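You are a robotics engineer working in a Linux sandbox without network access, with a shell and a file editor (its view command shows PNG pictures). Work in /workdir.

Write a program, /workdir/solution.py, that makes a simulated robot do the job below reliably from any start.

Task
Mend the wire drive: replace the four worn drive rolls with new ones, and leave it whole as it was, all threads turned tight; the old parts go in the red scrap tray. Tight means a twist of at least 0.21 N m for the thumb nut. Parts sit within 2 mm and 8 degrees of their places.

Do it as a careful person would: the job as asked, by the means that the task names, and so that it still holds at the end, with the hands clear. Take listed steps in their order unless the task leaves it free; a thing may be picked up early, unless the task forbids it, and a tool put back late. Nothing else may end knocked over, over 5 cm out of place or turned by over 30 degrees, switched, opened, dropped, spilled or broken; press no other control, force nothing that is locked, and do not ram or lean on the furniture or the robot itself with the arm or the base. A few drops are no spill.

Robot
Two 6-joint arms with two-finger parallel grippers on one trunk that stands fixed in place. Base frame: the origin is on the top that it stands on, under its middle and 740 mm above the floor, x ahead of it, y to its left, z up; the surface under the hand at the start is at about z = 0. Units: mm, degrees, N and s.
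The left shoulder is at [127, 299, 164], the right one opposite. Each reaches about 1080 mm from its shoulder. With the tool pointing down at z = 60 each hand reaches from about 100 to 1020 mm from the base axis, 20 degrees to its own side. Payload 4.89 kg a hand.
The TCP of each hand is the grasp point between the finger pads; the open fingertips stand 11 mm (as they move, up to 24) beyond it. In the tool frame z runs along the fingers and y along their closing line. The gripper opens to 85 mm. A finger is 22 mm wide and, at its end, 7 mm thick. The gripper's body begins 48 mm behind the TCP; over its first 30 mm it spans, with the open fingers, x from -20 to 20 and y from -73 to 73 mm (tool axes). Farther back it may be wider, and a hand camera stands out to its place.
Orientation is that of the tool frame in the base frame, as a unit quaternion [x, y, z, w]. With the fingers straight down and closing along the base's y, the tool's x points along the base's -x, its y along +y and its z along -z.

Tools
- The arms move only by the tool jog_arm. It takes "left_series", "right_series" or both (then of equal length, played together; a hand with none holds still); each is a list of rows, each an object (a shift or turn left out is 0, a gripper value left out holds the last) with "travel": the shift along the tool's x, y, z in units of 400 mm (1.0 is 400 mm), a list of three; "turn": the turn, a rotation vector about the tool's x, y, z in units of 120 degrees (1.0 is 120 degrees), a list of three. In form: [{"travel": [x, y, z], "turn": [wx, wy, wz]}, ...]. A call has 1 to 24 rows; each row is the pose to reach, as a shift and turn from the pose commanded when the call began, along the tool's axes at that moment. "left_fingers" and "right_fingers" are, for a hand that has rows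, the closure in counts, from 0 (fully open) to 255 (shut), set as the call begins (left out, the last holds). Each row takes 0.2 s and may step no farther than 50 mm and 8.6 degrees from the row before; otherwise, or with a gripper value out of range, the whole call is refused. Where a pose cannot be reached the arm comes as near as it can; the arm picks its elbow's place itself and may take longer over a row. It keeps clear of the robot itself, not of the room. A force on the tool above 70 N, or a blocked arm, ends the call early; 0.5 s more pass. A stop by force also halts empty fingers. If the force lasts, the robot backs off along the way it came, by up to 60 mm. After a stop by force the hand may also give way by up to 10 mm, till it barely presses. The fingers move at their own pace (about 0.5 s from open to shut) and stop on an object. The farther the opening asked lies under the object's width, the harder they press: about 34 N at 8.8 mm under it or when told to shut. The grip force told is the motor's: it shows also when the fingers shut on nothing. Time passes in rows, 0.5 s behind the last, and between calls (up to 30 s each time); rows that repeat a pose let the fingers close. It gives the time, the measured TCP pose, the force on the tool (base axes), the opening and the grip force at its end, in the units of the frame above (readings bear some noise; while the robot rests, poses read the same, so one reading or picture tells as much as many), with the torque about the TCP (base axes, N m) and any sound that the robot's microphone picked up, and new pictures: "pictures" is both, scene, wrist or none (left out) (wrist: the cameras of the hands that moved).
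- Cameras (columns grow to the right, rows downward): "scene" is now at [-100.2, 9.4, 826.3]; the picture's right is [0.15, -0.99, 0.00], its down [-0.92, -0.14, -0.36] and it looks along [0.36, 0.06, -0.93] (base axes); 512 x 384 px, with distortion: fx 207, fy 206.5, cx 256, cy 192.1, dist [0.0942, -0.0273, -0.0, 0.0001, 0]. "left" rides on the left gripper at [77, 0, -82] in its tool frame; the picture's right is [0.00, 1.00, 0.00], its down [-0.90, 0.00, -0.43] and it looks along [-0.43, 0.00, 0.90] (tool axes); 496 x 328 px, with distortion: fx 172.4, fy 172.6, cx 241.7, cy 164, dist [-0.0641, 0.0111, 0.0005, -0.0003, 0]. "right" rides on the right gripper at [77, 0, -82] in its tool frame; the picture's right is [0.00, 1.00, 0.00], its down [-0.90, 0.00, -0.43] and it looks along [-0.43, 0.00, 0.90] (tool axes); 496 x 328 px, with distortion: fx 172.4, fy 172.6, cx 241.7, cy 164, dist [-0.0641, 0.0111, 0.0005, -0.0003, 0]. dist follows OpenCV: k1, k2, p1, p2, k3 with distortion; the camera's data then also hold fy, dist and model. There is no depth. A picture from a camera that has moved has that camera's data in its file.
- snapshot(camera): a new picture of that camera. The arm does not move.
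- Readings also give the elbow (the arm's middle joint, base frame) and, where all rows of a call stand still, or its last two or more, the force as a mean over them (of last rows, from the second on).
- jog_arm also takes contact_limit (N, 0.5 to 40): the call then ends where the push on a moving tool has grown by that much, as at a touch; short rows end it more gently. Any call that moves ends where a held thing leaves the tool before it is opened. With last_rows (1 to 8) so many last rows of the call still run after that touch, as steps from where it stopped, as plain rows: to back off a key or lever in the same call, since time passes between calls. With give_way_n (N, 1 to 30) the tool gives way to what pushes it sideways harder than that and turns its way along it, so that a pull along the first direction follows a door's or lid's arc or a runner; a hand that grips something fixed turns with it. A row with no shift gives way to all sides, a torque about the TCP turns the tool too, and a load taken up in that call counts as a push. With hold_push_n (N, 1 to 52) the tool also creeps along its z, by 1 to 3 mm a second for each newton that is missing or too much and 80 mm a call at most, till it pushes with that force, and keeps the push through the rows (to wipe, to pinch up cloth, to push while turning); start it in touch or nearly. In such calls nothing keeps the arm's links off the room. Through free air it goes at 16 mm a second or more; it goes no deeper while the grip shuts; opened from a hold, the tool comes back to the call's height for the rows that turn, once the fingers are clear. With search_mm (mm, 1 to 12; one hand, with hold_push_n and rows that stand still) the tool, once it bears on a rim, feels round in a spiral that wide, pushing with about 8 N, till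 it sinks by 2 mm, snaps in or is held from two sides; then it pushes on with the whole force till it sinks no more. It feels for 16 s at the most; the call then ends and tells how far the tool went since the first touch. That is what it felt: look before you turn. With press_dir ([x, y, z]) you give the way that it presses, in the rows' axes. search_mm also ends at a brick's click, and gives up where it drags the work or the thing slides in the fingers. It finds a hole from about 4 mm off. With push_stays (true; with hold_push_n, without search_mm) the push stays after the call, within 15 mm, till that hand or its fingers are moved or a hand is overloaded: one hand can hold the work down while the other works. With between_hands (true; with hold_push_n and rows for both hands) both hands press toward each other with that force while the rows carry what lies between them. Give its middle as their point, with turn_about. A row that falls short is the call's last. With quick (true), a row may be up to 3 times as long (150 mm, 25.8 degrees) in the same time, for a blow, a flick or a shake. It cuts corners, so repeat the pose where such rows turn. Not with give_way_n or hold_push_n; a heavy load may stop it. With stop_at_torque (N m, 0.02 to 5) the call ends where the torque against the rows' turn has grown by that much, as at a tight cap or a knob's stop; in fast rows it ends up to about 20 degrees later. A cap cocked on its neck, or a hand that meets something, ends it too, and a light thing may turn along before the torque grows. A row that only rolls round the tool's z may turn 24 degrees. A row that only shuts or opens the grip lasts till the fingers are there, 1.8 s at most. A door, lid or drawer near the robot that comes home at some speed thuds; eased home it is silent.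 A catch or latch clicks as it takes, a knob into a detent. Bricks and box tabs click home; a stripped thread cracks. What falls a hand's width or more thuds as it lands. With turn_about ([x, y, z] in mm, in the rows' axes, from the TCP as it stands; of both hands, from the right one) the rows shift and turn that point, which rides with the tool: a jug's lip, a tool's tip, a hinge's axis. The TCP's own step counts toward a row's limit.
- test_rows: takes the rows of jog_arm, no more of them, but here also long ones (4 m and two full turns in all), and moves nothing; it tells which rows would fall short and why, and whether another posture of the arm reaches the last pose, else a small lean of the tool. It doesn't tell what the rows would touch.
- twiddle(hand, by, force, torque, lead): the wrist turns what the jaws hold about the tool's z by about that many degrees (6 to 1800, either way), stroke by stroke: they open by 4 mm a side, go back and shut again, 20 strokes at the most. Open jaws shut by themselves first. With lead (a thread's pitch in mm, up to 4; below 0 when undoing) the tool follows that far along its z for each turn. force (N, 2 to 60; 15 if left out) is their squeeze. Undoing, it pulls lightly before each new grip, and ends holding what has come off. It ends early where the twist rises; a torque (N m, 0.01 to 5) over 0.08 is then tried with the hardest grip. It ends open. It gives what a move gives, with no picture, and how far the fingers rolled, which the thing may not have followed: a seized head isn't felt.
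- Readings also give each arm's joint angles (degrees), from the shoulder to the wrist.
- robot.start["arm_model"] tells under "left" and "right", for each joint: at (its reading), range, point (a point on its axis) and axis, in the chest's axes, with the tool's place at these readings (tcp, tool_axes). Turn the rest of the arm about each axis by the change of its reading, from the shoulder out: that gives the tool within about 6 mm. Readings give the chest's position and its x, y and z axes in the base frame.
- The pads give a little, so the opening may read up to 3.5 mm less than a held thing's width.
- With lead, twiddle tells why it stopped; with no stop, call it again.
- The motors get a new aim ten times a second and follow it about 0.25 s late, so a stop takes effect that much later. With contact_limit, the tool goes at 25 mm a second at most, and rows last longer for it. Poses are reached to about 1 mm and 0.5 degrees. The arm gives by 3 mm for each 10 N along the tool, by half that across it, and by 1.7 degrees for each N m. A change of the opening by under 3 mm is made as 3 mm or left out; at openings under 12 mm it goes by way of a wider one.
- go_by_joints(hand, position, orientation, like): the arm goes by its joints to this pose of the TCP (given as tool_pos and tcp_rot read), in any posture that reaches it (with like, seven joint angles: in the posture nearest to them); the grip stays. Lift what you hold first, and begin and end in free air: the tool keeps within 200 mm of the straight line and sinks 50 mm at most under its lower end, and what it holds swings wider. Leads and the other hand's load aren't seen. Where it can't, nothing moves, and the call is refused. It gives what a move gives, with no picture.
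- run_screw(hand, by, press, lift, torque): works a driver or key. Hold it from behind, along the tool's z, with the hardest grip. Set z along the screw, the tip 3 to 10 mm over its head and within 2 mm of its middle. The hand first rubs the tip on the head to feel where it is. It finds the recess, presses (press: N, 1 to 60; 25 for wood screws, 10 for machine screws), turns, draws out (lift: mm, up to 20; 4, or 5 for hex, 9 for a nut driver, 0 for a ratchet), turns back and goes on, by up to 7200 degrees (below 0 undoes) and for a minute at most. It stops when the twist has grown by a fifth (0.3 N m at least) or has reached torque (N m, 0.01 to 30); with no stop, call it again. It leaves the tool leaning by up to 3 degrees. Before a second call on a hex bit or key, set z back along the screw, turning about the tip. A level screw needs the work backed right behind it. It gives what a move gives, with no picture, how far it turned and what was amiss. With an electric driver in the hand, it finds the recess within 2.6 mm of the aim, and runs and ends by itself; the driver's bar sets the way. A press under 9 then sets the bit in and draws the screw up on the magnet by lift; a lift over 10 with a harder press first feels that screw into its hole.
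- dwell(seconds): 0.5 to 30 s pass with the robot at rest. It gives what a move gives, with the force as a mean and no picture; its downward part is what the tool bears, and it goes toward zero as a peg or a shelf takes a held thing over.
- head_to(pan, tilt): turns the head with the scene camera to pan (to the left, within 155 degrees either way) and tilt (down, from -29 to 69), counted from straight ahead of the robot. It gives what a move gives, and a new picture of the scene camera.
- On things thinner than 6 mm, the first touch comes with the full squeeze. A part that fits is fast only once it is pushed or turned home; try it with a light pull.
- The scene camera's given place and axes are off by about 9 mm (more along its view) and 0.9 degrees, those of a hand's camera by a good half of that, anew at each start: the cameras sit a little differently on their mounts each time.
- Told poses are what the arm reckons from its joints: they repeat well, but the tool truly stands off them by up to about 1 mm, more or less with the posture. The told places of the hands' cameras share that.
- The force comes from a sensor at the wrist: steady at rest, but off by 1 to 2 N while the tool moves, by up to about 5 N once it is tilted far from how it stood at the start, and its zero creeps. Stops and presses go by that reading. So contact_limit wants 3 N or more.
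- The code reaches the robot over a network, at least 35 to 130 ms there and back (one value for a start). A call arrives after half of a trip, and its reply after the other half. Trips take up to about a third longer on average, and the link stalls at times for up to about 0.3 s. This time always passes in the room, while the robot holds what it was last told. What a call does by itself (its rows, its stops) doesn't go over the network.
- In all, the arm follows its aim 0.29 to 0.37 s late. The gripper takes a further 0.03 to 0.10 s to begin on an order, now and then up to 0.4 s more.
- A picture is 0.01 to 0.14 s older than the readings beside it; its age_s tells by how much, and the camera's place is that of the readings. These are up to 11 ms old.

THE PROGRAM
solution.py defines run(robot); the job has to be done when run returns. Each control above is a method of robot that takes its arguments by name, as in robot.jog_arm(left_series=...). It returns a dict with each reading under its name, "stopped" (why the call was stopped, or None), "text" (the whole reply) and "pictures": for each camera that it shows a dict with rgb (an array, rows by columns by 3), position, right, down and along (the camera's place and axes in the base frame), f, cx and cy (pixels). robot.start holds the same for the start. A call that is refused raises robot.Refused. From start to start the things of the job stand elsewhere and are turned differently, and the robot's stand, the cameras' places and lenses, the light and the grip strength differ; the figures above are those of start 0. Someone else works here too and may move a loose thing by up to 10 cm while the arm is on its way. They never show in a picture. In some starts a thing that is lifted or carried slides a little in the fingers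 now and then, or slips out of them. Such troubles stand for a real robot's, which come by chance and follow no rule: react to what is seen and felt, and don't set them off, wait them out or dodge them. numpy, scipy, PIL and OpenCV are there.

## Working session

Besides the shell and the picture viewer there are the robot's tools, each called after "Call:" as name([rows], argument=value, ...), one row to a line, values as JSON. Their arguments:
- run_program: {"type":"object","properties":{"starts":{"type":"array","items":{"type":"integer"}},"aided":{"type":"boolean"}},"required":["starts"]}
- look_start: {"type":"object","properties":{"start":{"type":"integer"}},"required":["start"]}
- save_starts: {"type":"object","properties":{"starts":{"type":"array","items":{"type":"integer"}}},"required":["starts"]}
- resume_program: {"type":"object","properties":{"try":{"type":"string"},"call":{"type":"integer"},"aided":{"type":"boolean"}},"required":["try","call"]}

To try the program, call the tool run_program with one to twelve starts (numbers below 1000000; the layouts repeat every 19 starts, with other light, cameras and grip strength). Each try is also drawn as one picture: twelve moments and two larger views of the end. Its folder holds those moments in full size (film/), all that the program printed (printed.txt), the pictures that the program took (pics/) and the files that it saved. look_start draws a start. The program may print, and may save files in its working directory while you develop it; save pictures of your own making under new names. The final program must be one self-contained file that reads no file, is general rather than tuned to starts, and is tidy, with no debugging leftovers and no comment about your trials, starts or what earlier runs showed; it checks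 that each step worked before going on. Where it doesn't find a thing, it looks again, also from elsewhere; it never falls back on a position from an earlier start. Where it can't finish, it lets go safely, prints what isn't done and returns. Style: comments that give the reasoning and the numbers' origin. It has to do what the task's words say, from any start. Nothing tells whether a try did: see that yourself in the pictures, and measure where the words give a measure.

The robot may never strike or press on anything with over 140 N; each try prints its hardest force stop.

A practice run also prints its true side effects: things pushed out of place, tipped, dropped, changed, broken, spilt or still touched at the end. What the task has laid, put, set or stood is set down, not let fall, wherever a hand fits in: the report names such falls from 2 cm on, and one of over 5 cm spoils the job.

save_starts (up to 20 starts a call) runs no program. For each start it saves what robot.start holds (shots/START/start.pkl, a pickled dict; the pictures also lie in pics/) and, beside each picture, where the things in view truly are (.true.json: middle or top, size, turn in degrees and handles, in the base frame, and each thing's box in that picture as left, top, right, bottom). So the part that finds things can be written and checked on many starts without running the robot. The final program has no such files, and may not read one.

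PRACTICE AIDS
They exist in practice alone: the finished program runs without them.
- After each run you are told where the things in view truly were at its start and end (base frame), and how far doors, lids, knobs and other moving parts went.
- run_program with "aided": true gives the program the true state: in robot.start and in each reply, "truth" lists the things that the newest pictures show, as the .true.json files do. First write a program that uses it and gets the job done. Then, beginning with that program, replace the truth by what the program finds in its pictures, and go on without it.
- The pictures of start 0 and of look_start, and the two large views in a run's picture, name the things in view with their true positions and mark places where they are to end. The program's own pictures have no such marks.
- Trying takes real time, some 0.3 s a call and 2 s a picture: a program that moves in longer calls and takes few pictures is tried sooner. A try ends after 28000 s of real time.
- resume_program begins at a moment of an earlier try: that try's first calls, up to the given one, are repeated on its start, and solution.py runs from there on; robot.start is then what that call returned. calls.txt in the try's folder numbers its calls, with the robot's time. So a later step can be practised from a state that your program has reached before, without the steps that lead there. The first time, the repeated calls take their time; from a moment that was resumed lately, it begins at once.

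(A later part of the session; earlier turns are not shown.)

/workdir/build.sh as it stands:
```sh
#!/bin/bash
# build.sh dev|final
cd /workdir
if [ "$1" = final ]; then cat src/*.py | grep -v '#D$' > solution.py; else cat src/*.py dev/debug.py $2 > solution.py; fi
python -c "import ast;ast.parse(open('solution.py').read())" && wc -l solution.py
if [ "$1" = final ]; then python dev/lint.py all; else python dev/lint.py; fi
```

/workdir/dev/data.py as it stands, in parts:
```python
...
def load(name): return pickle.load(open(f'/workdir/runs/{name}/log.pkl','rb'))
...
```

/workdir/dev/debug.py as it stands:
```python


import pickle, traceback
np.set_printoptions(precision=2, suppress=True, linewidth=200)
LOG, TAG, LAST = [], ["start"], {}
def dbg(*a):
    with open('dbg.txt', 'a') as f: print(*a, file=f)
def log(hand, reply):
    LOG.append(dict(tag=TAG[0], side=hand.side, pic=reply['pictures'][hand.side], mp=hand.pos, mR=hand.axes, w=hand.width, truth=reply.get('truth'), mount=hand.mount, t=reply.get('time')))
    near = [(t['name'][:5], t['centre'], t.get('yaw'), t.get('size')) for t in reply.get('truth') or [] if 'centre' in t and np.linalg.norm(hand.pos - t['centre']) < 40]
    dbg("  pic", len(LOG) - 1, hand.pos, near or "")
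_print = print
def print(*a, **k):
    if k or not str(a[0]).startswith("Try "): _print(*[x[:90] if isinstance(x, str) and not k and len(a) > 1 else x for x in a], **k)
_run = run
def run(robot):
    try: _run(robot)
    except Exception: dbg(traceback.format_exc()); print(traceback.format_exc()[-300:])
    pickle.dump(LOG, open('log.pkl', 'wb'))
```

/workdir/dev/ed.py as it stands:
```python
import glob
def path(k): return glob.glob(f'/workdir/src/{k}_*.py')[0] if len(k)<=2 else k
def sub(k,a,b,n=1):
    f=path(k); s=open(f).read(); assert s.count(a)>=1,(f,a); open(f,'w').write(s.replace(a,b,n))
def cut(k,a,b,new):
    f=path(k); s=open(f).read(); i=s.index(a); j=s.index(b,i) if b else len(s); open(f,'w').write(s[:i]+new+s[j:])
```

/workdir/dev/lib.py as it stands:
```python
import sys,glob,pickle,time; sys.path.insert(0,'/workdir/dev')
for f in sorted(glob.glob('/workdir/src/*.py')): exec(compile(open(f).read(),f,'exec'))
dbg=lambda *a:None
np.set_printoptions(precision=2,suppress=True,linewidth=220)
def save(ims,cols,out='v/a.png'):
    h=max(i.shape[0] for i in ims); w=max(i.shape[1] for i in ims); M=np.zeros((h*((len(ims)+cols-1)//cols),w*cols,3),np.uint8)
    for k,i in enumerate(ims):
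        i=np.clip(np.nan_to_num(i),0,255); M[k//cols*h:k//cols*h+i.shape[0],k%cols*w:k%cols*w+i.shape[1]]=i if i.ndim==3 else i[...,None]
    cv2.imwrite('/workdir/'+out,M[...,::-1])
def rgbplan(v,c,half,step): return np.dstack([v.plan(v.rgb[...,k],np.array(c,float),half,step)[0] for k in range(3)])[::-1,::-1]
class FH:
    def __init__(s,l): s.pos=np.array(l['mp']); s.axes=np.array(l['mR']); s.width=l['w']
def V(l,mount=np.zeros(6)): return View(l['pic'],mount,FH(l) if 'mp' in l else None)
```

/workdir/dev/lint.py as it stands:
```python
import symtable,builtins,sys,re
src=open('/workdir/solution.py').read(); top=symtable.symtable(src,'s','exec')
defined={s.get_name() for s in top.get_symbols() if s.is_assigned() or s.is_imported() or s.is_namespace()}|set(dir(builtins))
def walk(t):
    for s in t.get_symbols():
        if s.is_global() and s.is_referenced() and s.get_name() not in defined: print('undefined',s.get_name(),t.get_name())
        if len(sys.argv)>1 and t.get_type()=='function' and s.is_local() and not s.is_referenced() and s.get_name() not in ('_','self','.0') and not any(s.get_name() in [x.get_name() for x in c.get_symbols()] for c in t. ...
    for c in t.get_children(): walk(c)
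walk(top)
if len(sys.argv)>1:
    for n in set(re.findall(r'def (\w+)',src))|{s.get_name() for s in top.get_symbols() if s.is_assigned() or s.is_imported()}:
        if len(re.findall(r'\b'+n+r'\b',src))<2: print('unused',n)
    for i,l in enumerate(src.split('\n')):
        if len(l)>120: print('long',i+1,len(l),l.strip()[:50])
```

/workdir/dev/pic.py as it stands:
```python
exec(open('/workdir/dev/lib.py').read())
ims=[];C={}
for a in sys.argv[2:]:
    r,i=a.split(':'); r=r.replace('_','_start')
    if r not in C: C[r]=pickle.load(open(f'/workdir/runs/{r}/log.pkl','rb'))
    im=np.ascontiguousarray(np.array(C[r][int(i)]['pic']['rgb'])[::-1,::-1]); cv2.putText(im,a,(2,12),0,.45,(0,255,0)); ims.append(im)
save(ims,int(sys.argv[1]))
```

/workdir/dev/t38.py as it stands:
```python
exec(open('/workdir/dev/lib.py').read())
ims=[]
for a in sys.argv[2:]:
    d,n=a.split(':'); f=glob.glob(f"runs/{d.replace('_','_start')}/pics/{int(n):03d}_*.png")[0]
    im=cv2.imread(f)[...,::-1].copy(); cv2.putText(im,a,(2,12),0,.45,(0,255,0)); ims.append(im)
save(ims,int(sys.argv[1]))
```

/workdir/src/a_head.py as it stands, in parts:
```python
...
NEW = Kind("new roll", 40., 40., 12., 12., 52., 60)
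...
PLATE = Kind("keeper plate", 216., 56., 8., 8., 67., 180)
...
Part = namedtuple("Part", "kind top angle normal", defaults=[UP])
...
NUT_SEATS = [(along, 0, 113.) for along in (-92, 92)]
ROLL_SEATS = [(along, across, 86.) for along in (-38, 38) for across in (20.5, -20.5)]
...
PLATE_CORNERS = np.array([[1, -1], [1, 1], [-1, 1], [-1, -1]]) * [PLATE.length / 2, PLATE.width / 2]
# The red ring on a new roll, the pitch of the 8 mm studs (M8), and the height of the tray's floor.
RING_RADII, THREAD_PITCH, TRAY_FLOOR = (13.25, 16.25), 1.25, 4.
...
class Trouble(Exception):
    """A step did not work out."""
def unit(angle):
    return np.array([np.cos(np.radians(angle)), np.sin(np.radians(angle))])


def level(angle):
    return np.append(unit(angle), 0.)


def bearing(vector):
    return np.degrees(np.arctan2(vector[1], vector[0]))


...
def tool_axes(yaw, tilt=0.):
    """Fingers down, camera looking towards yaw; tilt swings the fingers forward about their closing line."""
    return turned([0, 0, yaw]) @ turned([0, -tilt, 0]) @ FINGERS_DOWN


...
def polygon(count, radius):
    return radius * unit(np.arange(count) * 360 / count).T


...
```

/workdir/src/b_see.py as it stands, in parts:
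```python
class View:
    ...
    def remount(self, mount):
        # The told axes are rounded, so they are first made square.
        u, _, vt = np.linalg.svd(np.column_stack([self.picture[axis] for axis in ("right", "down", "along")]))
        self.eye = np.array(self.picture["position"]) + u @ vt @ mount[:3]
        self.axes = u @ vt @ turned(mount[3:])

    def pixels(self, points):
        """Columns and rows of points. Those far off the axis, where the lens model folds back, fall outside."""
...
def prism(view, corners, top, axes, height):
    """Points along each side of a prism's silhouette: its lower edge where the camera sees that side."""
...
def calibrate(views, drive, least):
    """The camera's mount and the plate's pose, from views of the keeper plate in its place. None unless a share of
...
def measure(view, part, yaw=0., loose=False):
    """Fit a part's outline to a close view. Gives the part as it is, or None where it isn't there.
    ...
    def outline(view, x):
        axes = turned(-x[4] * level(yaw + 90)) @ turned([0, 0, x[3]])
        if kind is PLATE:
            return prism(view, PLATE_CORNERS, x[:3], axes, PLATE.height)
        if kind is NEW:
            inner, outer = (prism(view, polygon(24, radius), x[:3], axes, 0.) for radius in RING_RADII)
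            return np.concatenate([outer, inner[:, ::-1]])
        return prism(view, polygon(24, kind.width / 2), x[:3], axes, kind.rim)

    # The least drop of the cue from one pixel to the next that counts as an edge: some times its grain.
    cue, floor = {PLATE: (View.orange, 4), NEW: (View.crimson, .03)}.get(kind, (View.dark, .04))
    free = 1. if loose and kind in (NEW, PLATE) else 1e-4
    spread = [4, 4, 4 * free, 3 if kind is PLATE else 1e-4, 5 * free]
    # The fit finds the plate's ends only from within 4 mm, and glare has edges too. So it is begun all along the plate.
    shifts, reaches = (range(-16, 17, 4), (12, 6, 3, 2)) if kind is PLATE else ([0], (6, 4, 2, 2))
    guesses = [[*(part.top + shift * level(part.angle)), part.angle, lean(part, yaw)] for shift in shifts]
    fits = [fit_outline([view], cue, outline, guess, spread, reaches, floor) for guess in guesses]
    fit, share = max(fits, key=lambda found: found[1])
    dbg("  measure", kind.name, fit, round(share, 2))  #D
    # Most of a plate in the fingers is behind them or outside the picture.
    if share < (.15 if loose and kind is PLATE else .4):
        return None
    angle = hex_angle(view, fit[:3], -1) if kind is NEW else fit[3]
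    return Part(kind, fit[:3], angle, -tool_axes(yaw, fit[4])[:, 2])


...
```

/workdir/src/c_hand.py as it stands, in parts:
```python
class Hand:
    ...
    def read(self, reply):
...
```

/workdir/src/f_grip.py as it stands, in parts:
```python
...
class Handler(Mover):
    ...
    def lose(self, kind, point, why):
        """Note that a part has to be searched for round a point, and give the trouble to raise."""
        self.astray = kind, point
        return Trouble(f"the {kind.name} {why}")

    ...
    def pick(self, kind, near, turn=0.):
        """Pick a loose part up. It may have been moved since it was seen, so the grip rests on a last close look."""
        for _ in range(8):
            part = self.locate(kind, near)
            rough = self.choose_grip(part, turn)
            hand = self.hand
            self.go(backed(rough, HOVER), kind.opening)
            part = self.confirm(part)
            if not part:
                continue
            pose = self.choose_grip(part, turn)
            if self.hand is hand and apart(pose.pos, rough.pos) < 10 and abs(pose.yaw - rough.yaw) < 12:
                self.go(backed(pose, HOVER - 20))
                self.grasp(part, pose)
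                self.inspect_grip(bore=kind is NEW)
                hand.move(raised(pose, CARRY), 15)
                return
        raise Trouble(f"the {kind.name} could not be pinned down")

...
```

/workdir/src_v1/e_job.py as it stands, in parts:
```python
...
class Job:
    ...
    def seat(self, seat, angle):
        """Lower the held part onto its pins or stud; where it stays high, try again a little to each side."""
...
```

View /workdir/v/a.png

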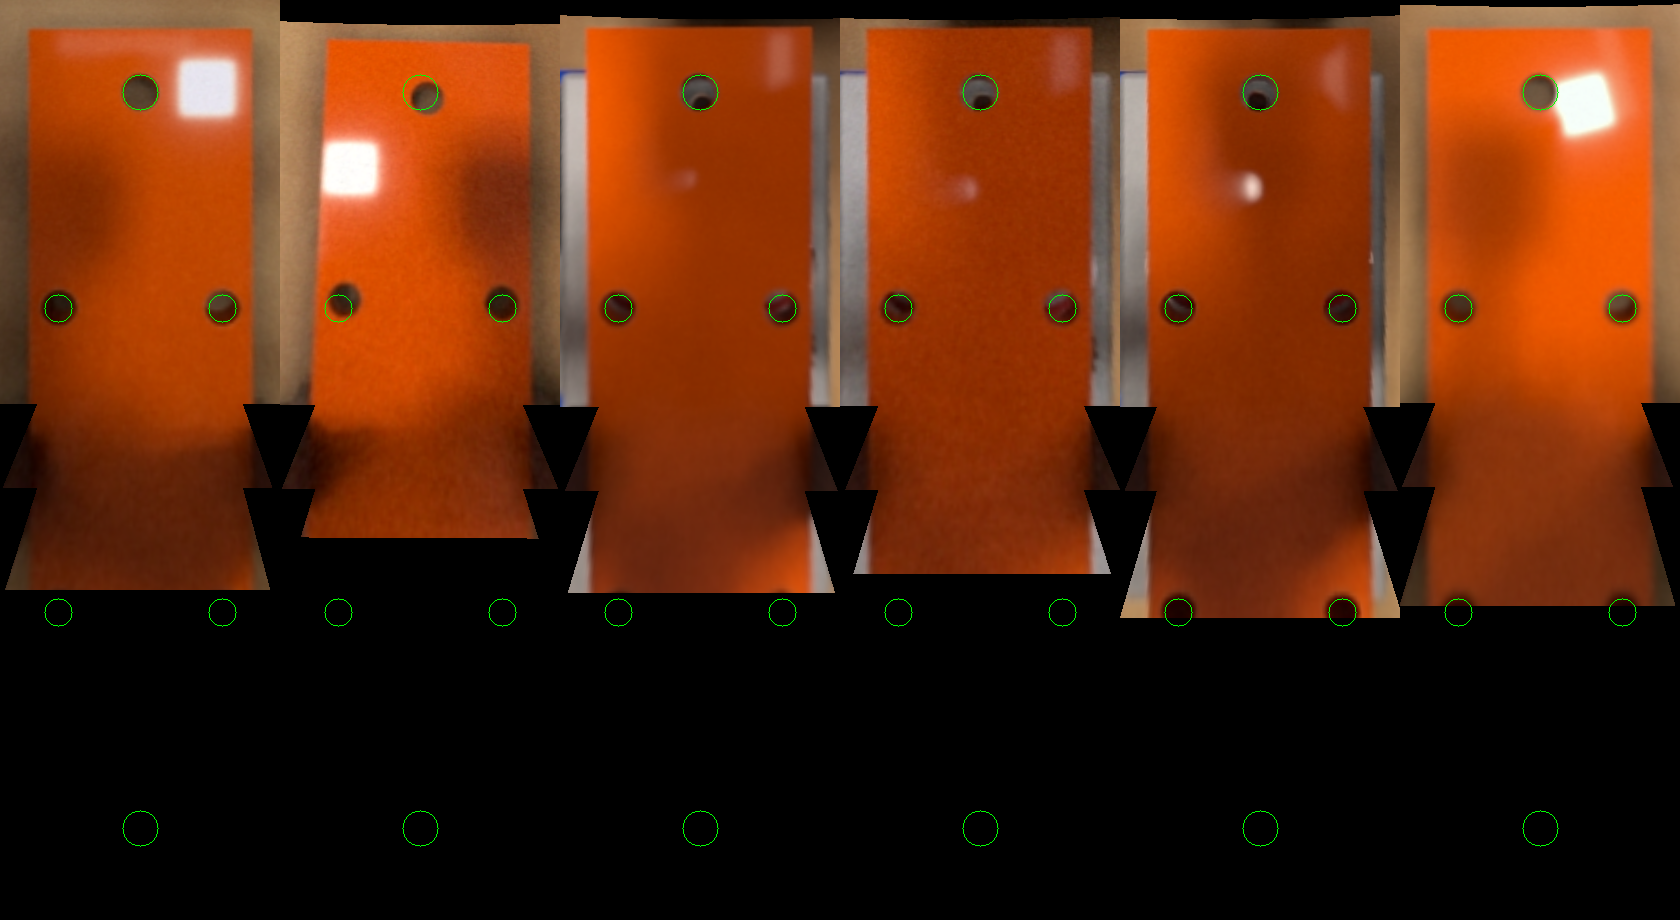

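```bash
cd /workdir && python - <<'E'
exec(open('dev/ed.py').read())
sub('b','''            return prism(view, PLATE_CORNERS, x[:3], axes, PLATE.height)
        if kind is NEW:''','''            # Both ends may be out of sight, so the holes count as outline too.
            rim = prism(view, PLATE_CORNERS, x[:3], axes, PLATE.height).reshape(-1, PLATE_HOLES.shape[1], 3)
            return np.concatenate([rim, PLATE_HOLES @ axes[:, :2].T + x[:3]])
        if kind is NEW:''')
sub('a','''# The red ring on a new roll''','''PLATE_HOLES = np.array([seat[:2] + polygon(20, 4.2)[::-1] for seat in NUT_SEATS + ROLL_SEATS])
# The red ring on a new roll''')
E
cat > dev/t40.py <<'E'
exec(open('/workdir/dev/lib.py').read())
R=pickle.load(open('dev/plates.pkl','rb')); out=[]
dbg=lambda *a: out.append(a)
rng=np.random.default_rng(1); res={}
for r in R[int(sys.argv[1])::2]:
    l=r['l']; x=np.array(r['x']); yaw=bearing(l['mR'][:,1])-90
    for crop in (0,1) if r['how']=='held' else (0,):
        pic=l['pic']
        if crop:
            u=V(l,l['mount']).pixels(x[:3]-102*level(yaw)); rgb=np.array(pic['rgb']); k=int(np.clip(u[1],1,327))
            pic=dict(pic,rgb=rgb[k:],cy=pic['cy']-k) if k<164 else dict(pic,rgb=rgb[:k])
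        v=V(dict(l,pic=pic),l['mount'])
        g=Part(PLATE,x[:3]+rng.uniform(-8,8)*level(x[3])+rng.uniform(-1.5,1.5)*level(x[3]+90),x[3]+rng.uniform(-1,1),-tool_axes(yaw,x[4])[:,2])
        m=measure(v,g,yaw,loose=r['how']!='bench'); f,share=out[-1][2:4]
        e=f-x[:5]; e=[e[:2]@unit(x[3]),e[:2]@unit(x[3]+90),*e[2:]]
        te=(f[:2]-r['truth']['centre'][:2])@unit(x[3]) if r['truth'] else np.nan
        res.setdefault((r['how'],crop),[]).append([*e,te,share,x[5]])
        if abs(e[0])>1 or abs(e[2])>1.2 or not m: print(r['run'],r['i'],r['how'],crop,np.array(e),round(te,1),share,x[5],bool(m))
for k,a in res.items():
    a=np.array(a); print(k,len(a),'median',np.nanmedian(a,0),'p90',np.nanpercentile(abs(a[:,:6]),90,axis=0),'share',np.percentile(a[:,6],[0,5,25]))
E
(OMP_NUM_THREADS=1 python dev/t40.py 0 > /tmp/a0 & OMP_NUM_THREADS=1 python dev/t40.py 1 > /tmp/a1; wait); cat /tmp/a0 /tmp/a1
```

```text
Traceback (most recent call last):
Traceback (most recent call last):
  File "/workdir/dev/t40.py", line 1, in <module>
    exec(open('/workdir/dev/lib.py').read())
    ~~~~^^^^^^^^^^^^^^^^^^^^^^^^^^^^^^^^^^^^
  File "<string>", line 2, in <module>
  File "/workdir/src/a_head.py", line 52, in <module>
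    PLATE_HOLES = np.array([seat[:2] + polygon(20, 4.2)[::-1] for seat in NUT_SEATS + ROLL_SEATS])
                                       ^^^^^^^
NameError: name 'polygon' is not defined
  File "/workdir/dev/t40.py", line 1, in <module>
    exec(open('/workdir/dev/lib.py').read())
    ~~~~^^^^^^^^^^^^^^^^^^^^^^^^^^^^^^^^^^^^
  File "<string>", line 2, in <module>
  File "/workdir/src/a_head.py", line 52, in <module>
    PLATE_HOLES = np.array([seat[:2] + polygon(20, 4.2)[::-1] for seat in NUT_SEATS + ROLL_SEATS])
                                       ^^^^^^^
NameError: name 'polygon' is not defined
```

```bash
cd /workdir && python - <<'E'
exec(open('dev/ed.py').read())
sub('a','''PLATE_HOLES = np.array([seat[:2] + polygon(20, 4.2)[::-1] for seat in NUT_SEATS + ROLL_SEATS])
''','''PLATE_HOLES, HOLE_RADIUS = np.array(NUT_SEATS + ROLL_SEATS)[:, :2], 4.2
''')
cut('b','            rim = prism(view, PLATE_CORNERS, x[:3], axes, PLATE.height).reshape','        if kind is NEW:','''            rim = prism(view, PLATE_CORNERS, x[:3], axes, PLATE.height).reshape(-1, 20, 3)
            holes = PLATE_HOLES[:, None] + polygon(20, HOLE_RADIUS)[::-1]
            return np.concatenate([rim, holes @ axes[:, :2].T + x[:3]])
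''')
E
(OMP_NUM_THREADS=1 python dev/t40.py 0 > /tmp/a0 & OMP_NUM_THREADS=1 python dev/t40.py 1 > /tmp/a1; wait); cat /tmp/a0 /tmp/a1
```

```text
018_start12 116 bench 0 [-0.11  0.22  0.   -0.02 -0.  ] -0.4 0.37 0.49 False
018_start12 119 bench 0 [ 0.03  0.11  0.    0.03 -0.  ] -0.5 0.36 0.46 False
018_start12 124 bench 0 [0.   0.14 0.   0.07 0.  ] -0.5 0.36 0.47 False
020_start33 63 seat 0 [-0.28 -0.01 -1.22  0.01  0.4 ] nan 0.6 0.66 True
020_start35 50 bench 0 [-5.14 -0.02  0.   -0.04 -0.  ] nan 0.66 0.51 True
025_start61 53 other 0 [ 4.89 -0.02 -0.24  0.07 -1.07] nan 0.1 0.09 False
025_start62 57 held 1 [ 0.22  0.14 -1.7  -0.1  -0.99] nan 0.31 0.48 True
025_start64 66 held 1 [ 0.31  0.04 -1.2  -0.04 -0.43] nan 0.34 0.5 True
025_start64 68 seat 0 [ 0.04 -0.02 -1.78 -0.02 -0.04] nan 0.51 0.59 True
032_start50 56 bench 0 [-8.4   0.03  0.   -0.01 -0.  ] -0.3 0.74 0.5 True
032_start50 58 held 0 [-7.02  0.02 -0.1  -0.03 -0.06] -0.7 0.45 0.3 True
032_start50 58 held 1 [-7.02  0.02 -0.1  -0.03 -0.06] -0.7 0.45 0.3 True
032_start50 60 held 0 [-7.73 -0.04 -0.3   0.03 -0.3 ] -0.2 0.48 0.28 True
032_start50 60 held 1 [-7.73 -0.04 -0.29  0.03 -0.29] -0.2 0.48 0.28 True
032_start50 62 held 0 [-8.28 -0.02 -0.21 -0.   -0.1 ] -0.9 0.46 0.28 True
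032_start50 62 held 1 [-8.28 -0.02 -0.24  0.   -0.12] -0.9 0.46 0.28 True
('bench', 0) 90 median [ 0.01 -0.   -0.    0.   -0.   -0.21  0.77  0.71] p90 [0.12 0.06 0.   0.06 0.   0.78] share [0.36 0.65 0.74]
('held', 0) 61 median [-0.04  0.   -0.02  0.    0.02 -0.18  0.48  0.51] p90 [0.39 0.08 0.54 0.06 0.3  0.75] share [0.31 0.35 0.44]
('held', 1) 61 median [-0.08  0.    0.03 -0.01 -0.07 -0.22  0.36  0.51] p90 [0.41 0.11 0.61 0.09 0.41 0.78] share [0.3  0.31 0.35]
('seat', 0) 24 median [ 0.04 -0.01 -0.62 -0.01 -0.04  0.49  0.62  0.69] p90 [0.21 0.07 1.04 0.06 0.41 1.11] share [0.51 0.55 0.6 ]
('other', 0) 1 median [ 4.89 -0.02 -0.24  0.07 -1.07   nan  0.1   0.09] p90 [4.89 0.02 0.24 0.07 1.07  nan] share [0.1 0.1 0.1]
018_start12 30 bench 0 [ 8.29 -0.4   0.   -0.07  0.  ] 4.2 0.28 0.42 False
018_start12 120 bench 0 [-0.08  0.2   0.    0.08 -0.  ] -0.8 0.33 0.46 False
018_start12 123 bench 0 [-0.12  0.26  0.    0.01 -0.  ] -0.6 0.35 0.46 False
018_start12 125 held 1 [ 0.1   0.23 -1.55 -0.23 -1.48] -0.3 0.29 0.46 True
022_start14 101 seat 0 [ 0.06  0.12 -1.24 -0.04 -0.2 ] -0.8 0.55 0.65 True
032_start50 57 held 0 [-8.63  0.03  0.02 -0.06 -0.04] -0.5 0.44 0.27 True
032_start50 57 held 1 [-8.63  0.03  0.01 -0.06 -0.05] -0.5 0.44 0.27 True
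032_start50 59 held 0 [-8.03 -0.13 -0.37  0.07 -0.34] -0.7 0.49 0.29 True
032_start50 59 held 1 [-8.03 -0.12 -0.37  0.07 -0.34] -0.7 0.49 0.29 True
032_start50 61 held 0 [-8.25 -0.   -0.33  0.   -0.36] -0.4 0.48 0.29 True
032_start50 61 held 1 [-8.25 -0.   -0.34  0.   -0.38] -0.4 0.48 0.29 True
032_start50 63 held 0 [-7.86 -0.11 -0.41  0.08 -0.43] -0.6 0.47 0.29 True
032_start50 63 held 1 [-7.86 -0.11 -0.41  0.08 -0.44] -0.6 0.46 0.29 True
('bench', 0) 84 median [ 0.01 -0.01 -0.   -0.   -0.   -0.15  0.78  0.71] p90 [0.11 0.06 0.   0.06 0.   0.91] share [0.28 0.64 0.72]
('held', 0) 65 median [-0.04 -0.   -0.11  0.01  0.02 -0.27  0.48  0.51] p90 [0.39 0.08 0.57 0.07 0.42 0.72] share [0.32 0.34 0.43]
('held', 1) 65 median [-0.09  0.   -0.06 -0.01 -0.05 -0.29  0.36  0.51] p90 [0.46 0.11 0.59 0.1  0.43 0.84] share [0.29 0.31 0.35]
('seat', 0) 27 median [ 0.03 -0.02 -0.51 -0.    0.05  0.26  0.65  0.69] p90 [0.16 0.06 0.87 0.04 0.3  0.78] share [0.55 0.56 0.61]/workdir/dev/t40.py:20: RuntimeWarning: All-NaN slice encountered
  a=np.array(a); print(k,len(a),'median',np.nanmedian(a,0),'p90',np.nanpercentile(abs(a[:,:6]),90,axis=0),'share',np.percentile(a[:,6],[0,5,25]))
numpy/lib/_nanfunctions_impl.py:1617: RuntimeWarning: All-NaN slice encountered
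  return fnb._ureduce(a,
```

```bash
cd /workdir && python dev/pic.py 3 018_12:30 018_12:116 018_12:120 && grep -n "^calibrate" runs/018_start12/dbg.txt; grep -n "pic 30 \|pic 116 \|pic 120 " -A2 runs/018_start12/dbg.txt | cut -c1-200; python - <<'E'
import pickle
for r in pickle.load(open('/workdir/dev/plates.pkl','rb')):
    if r['run']=='018_start12': print(r['i'],r['l']['side'],r['l']['mount'],r['x'],r['truth'] and {k:r['truth'][k] for k in r['truth'] if k not in('name','box')})
E
```

```text
13:calibrate [  7.59   0.12  -7.11   0.25   0.44   0.11 250.07  69.86  90.01] 0.66 6
27:calibrate [ -1.04   1.7   -4.25   0.36  -0.57   0.2  250.59  69.64  89.96] 0.66 6
104:  pic 30 [ 494.6 -200.1   70.3] 
105-  parts [('k', 495, -206, 90), ('t', 75, 190, 0), ('n', 113, 82, 7), ('n', 195, 338, 0), ('t', 360, -170, 0), ('n', 371, 318, -14), ('n', 293, 282, -13), ('s', 204, -167, 170)]
106-  measure keeper plate [ 492.67 -204.08    8.     88.87   -0.  ] 0.42
--
439:  pic 116 [ 501.  -202.1   71.5] 
440-  parts [('t', 363, -168, 0), ('k', 496, -199, 90), ('t', 79, 196, 0), ('w', 176, -132, 0), ('w', 166, -186, 0), ('w', 238, -144, 0), ('w', 230, -197, 0), ('n', 146, -108, -20), ('s', 204, -164, 1
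441-  measure keeper plate [ 496.74 -200.23    8.     90.82   -0.  ] 0.49
--
459:  pic 120 [ 498.  -199.3   71.4] 
460-  parts [('t', 363, -170, 0), ('k', 497, -197, 90), ('t', 79, 196, 0), ('w', 176, -132, 0), ('w', 166, -186, 0), ('w', 238, -144, 0), ('w', 230, -197, 0), ('n', 146, -108, -20), ('s', 204, -164, 1
461-  measure keeper plate [ 497.32 -199.69    8.     90.83   -0.  ] 0.46
30 right [-1.03707297  1.70023737 -4.25241394  0.35801443 -0.56593458  0.19901963] [492.67, -204.08, 8.0, 88.87, -0.0, 0.42] {'centre': [495.0, -200.0, 13.0], 'size': [216.0, 56.0, 8.0], 'yaw': -90.0, 'tilt': 5, 'foot_top_z': [0.0, 27.0]}
116 right [-1.03707297  1.70023737 -4.25241394  0.35801443 -0.56593458  0.19901963] [496.74, -200.23, 8.0, 90.82, -0.0, 0.49] {'centre': [495.0, -200.0, 13.0], 'size': [216.0, 56.0, 8.0], 'yaw': -90.0, 'tilt': 5, 'foot_top_z': [0.0, 27.0]}
117 right [-1.03707297  1.70023737 -4.25241394  0.35801443 -0.56593458  0.19901963] [498.0, -200.15, 17.67, 90.41, 4.21, 0.47] {'centre': [498.0, -199.0, 13.0], 'size': [216.0, 56.0, 8.0], 'yaw': -90.0, 'tilt': 5, 'foot_top_z': [0.0, 27.0]}
119 right [-1.03707297  1.70023737 -4.25241394  0.35801443 -0.56593458  0.19901963] [497.22, -199.52, 8.0, 90.87, -0.0, 0.46] {'centre': [495.0, -199.0, 13.0], 'size': [216.0, 56.0, 8.0], 'yaw': -90.0, 'tilt': 5, 'foot_top_z': [0.0, 27.0]}
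120 right [-1.03707297  1.70023737 -4.25241394  0.35801443 -0.56593458  0.19901963] [497.32, -199.69, 8.0, 90.83, -0.0, 0.46] {'centre': [495.0, -199.0, 13.0], 'size': [216.0, 56.0, 8.0], 'yaw': -90.0, 'tilt': 5, 'foot_top_z': [0.0, 27.0]}
121 right [-1.03707297  1.70023737 -4.25241394  0.35801443 -0.56593458  0.19901963] [497.51, -199.45, 18.04, 90.2, 4.67, 0.49] {'centre': [497.0, -199.0, 13.0], 'size': [216.0, 56.0, 8.0], 'yaw': -90.0, 'tilt': 5, 'foot_top_z': [0.0, 27.0]}
123 right [-1.03707297  1.70023737 -4.25241394  0.35801443 -0.56593458  0.19901963] [497.24, -199.45, 8.0, 90.51, -0.0, 0.46] {'centre': [494.0, -199.0, 13.0], 'size': [216.0, 56.0, 8.0], 'yaw': -91.0, 'tilt': 5, 'foot_top_z': [0.0, 27.0]}
124 right [-1.03707297  1.70023737 -4.25241394  0.35801443 -0.56593458  0.19901963] [497.44, -199.42, 8.0, 90.57, -0.0, 0.47] {'centre': [494.0, -199.0, 13.0], 'size': [216.0, 56.0, 8.0], 'yaw': -91.0, 'tilt': 5, 'foot_top_z': [0.0, 27.0]}
125 right [-1.03707297  1.70023737 -4.25241394  0.35801443 -0.56593458  0.19901963] [497.92, -199.39, 18.15, 89.45, 4.73, 0.46] {'centre': [497.0, -199.0, 13.0], 'size': [216.0, 56.0, 8.0], 'yaw': -91.0, 'tilt': 5, 'foot_top_z': [0.0, 27.0]}
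```

View /workdir/v/a.png

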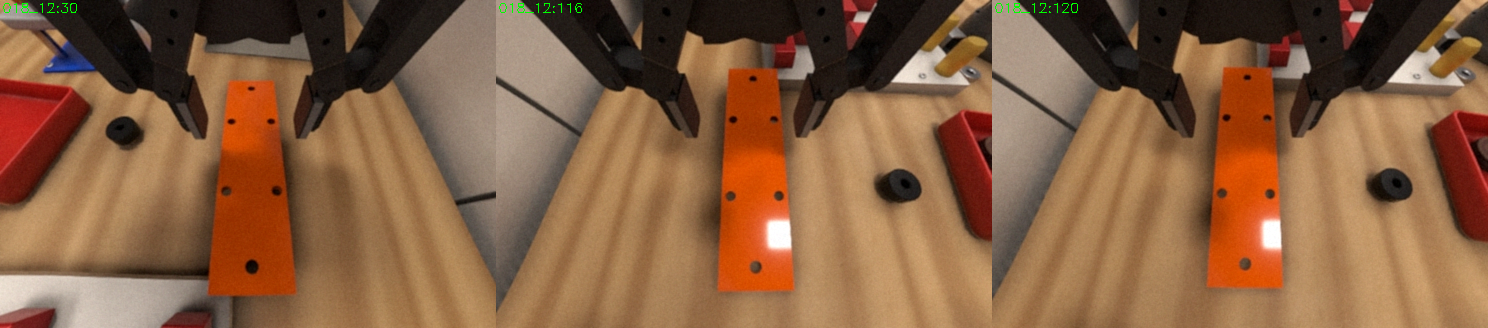

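```bash
cd /workdir && python - <<'E'
exec(open('dev/ed.py').read())
sub('b','share < (.15 if loose','share < (.22 if loose')
sub('b','# Most of a plate in the fingers is behind them or outside the picture.','# Up to two thirds of a plate in the fingers are behind them or outside the picture.')
sub('f','raise Trouble(f"the {kind.name} could not be pinned down")','raise self.lose(kind, self.hand.pos, "could not be pinned down")')
E
cat > dev/final_pics.py <<'E'
# views from the pictures of a run of the final build
exec(open('/workdir/dev/lib.py').read())
import json,os
def fpic(d,n):
    f=glob.glob(f"runs/{d.replace('_','_start')}/pics/{int(n):03d}_*.png")[0]
    p=json.load(open(f[:-4]+'.json')); p['rgb']=cv2.imread(f)[...,::-1]; return p
def fview(d,n,mount=np.zeros(6),w=85):
    p=fpic(d,n); dn,al,r=(np.array(p[k]) for k in('down','along','right')); c,s=unit(25.45)
    R=np.column_stack([-c*dn-s*al,r,-s*dn+c*al])
    return V(dict(pic=p,mp=p['position']-R@[77,0,-82],mR=R,w=w),mount)
def fnums(d,side='right'): return sorted(int(os.path.basename(f).split('_')[0]) for f in glob.glob(f"runs/{d.replace('_','_start')}/pics/*_{side}.png"))[1:]
def fcal(d,xy): return calibrate([fview(d,n) for n in fnums(d)[:6]],Part(PLATE,np.array([*xy,95.]),90.),.3)
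E
cat > dev/t41.py <<'E'
exec(open('/workdir/dev/final_pics.py').read())
for d,xy,ns in ('034_86',(300,70),(448,455,459,463,479,500)),('034_92',(300,20),(390,396,400,404,421)):
    dbg=lambda *a:None
    mount,drive=fcal(d,xy); print(mount,drive.top)
    for n in ns:
        v=fview(d,n,mount,56); pos,ax,_=v.fingers; yaw=bearing(ax[:,1])-90; o=[]; dbg=lambda *a:o.append(a[3])
        print(n,pos,[(measure(v,Part(PLATE,pos+ax@[s,0,13],yaw),yaw,True).top-pos)@ax for s in (-10,0,7)],o[0])
E
OMP_NUM_THREADS=1 python dev/t41.py | sed 's/array//g'; python - <<'E'
exec(open('/workdir/dev/final_pics.py').read())
print(fnums('034_88')[55:])
E
grep -n "twiddle\|dwell" runs/034_start88/calls.txt | tail -22 | tr '\n' ';'; grep snapshot runs/034_start88/calls.txt | tail -n +62 | awk '{printf "%s ",$1}'
```

```text
[-6.31  2.45  9.83  0.19 -0.21  0.01] [299.39  69.99  95.  ]
448 [ 580.6  -199.26   20.39] [([ 0.18, -0.01, 11.79]), ([ 0.19, -0.01, 11.76]), ([ 0.19, -0.01, 11.76])] 0.35
455 [300.25  81.77 137.76] [([ 0.47,  0.07, 11.53]), ([ 0.47,  0.07, 11.53]), ([ 0.47,  0.07, 11.53])] 0.33
459 [300.15  86.57 129.76] [([ 0.26,  0.01, 11.66]), ([ 0.26,  0.01, 11.66]), ([ 0.26,  0.01, 11.66])] 0.35
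463 [299.19  86.68 130.54] [([ 0.43,  0.02, 11.41]), ([ 0.43,  0.02, 11.41]), ([ 0.43,  0.02, 11.41])] 0.32
479 [297.94  85.72 130.54] [([ 0.18,  0.02, 11.76]), ([ 0.18,  0.02, 11.76]), ([ 0.18,  0.02, 11.76])] 0.31
500 [296.94  99.99 129.3 ] [([ 0.4 ,  0.09, 11.58]), ([ 0.41,  0.09, 11.55]), ([ 0.41,  0.09, 11.55])] 0.36
[-3.93  2.4   1.34 -0.39  0.15 -0.35] [300.1   20.02  95.  ]
390 [ 441.13 -245.15   20.99] [([ 0.44,  0.02, 12.95]), ([ 0.44,  0.02, 12.95]), ([ 0.44,  0.02, 12.95])] 0.32
396 [299.87   3.79 138.35] [([ 0.53,  0.03, 12.83]), ([ 0.53,  0.03, 12.82]), ([ 0.53,  0.01, 12.82])] 0.34
400 [299.7   -0.68 130.09] [([ 0.68,  0.05, 12.73]), ([ 0.69,  0.01, 12.71]), ([ 0.68,  0.05, 12.73])] 0.35
404 [299.68   6.98 130.64] [([ 0.61,  0.08, 12.79]), ([ 0.61,  0.08, 12.79]), ([ 0.61,  0.08, 12.79])] 0.34
421 [299.14  -1.06 131.55] [([ 0.66,  0.06, 12.81]), ([ 0.66,  0.06, 12.8 ]), ([ 0.66,  0.06, 12.79])] 0.34
[578, 583, 597, 608, 613, 620, 626, 639, 643]
72:72 175.8 s twiddle;73:73 252.1 s twiddle;74:74 283.1 s twiddle;99:99 383.6 s twiddle;100:100 459.7 s twiddle;101:101 490.6 s twiddle;443:443 979.8 s twiddle;444:444 1042.5 s twiddle;445:445 1076.5 s twiddle;482:482 1134.5 s twiddle;508:508 1165.9 s dwell;549:549 1239.3 s twiddle;590:590 1343.2 s twiddle;591:591 1405.0 s twiddle;592:592 1429.1 s twiddle;440 459 466 473 479 507 515 520 524 528 532 536 540 545 558 569 574 581 587 598 602 
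```

```bash
cd /workdir && sed -n 472,486p runs/034_start88/calls.txt | tr '\n' ';'; sed -n 545,552p runs/034_start88/calls.txt | tr '\n' ';'; python - <<'E'
exec(open('/workdir/dev/final_pics.py').read())
N=fnums('034_88'); print(N[-21:]); os.system('python dev/t38.py 3 '+' '.join(f'034_88:{N[k]}' for k in (-18,-17,-16,-11,-10,-9)))
E
```

```text
472 1104.3 s jog_arm;473 1104.4 s snapshot;474 1106.0 s jog_arm;475 1106.2 s test_rows;476 1108.1 s jog_arm;477 1109.4 s jog_arm;478 1110.9 s jog_arm;479 1111.0 s snapshot;480 1112.2 s jog_arm;481 1114.5 s jog_arm;482 1134.5 s twiddle;483 1137.6 s jog_arm;484 1139.3 s jog_arm;485 1140.4 s jog_arm;486 1141.5 s jog_arm;545 1214.8 s snapshot;546 1217.9 s test_rows;547 1219.4 s jog_arm;548 1221.7 s jog_arm;549 1239.3 s twiddle;550 1240.2 s jog_arm;551 1241.5 s jog_arm;552 1242.0 s test_rows;[474, 495, 503, 510, 516, 545, 553, 558, 562, 566, 570, 574, 578, 583, 597, 608, 613, 620, 626, 639, 643]
```

View /workdir/v/a.png

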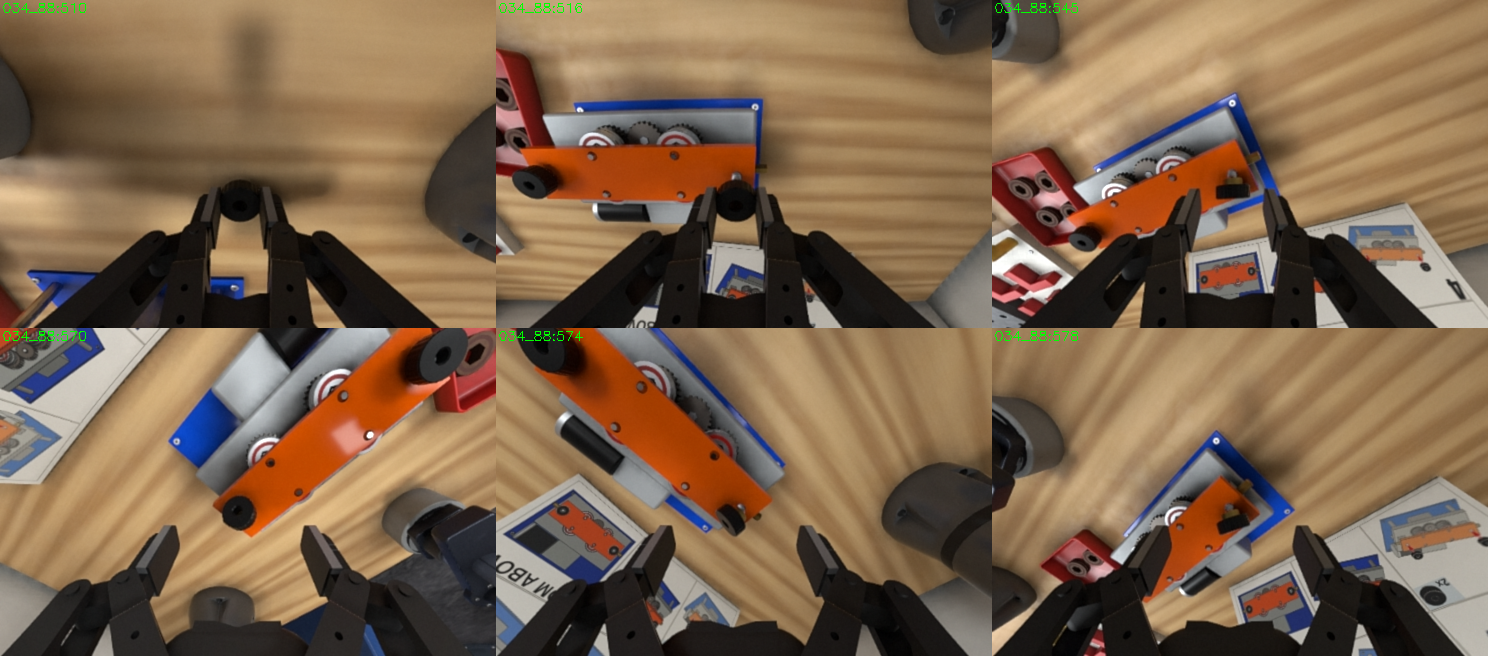

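```bash
cd /workdir && python - <<'E'
exec(open('dev/ed.py').read())
sub('b',"# The fit finds the plate's ends only from within 4 mm, and glare has edges too. So it is begun all along the plate.","# The fit finds ends and holes only from within 4 mm, and glare has edges too. So it is begun all along the plate.")
E
./build.sh dev | grep -v "unused local"
```

```text
1851 solution.py
```

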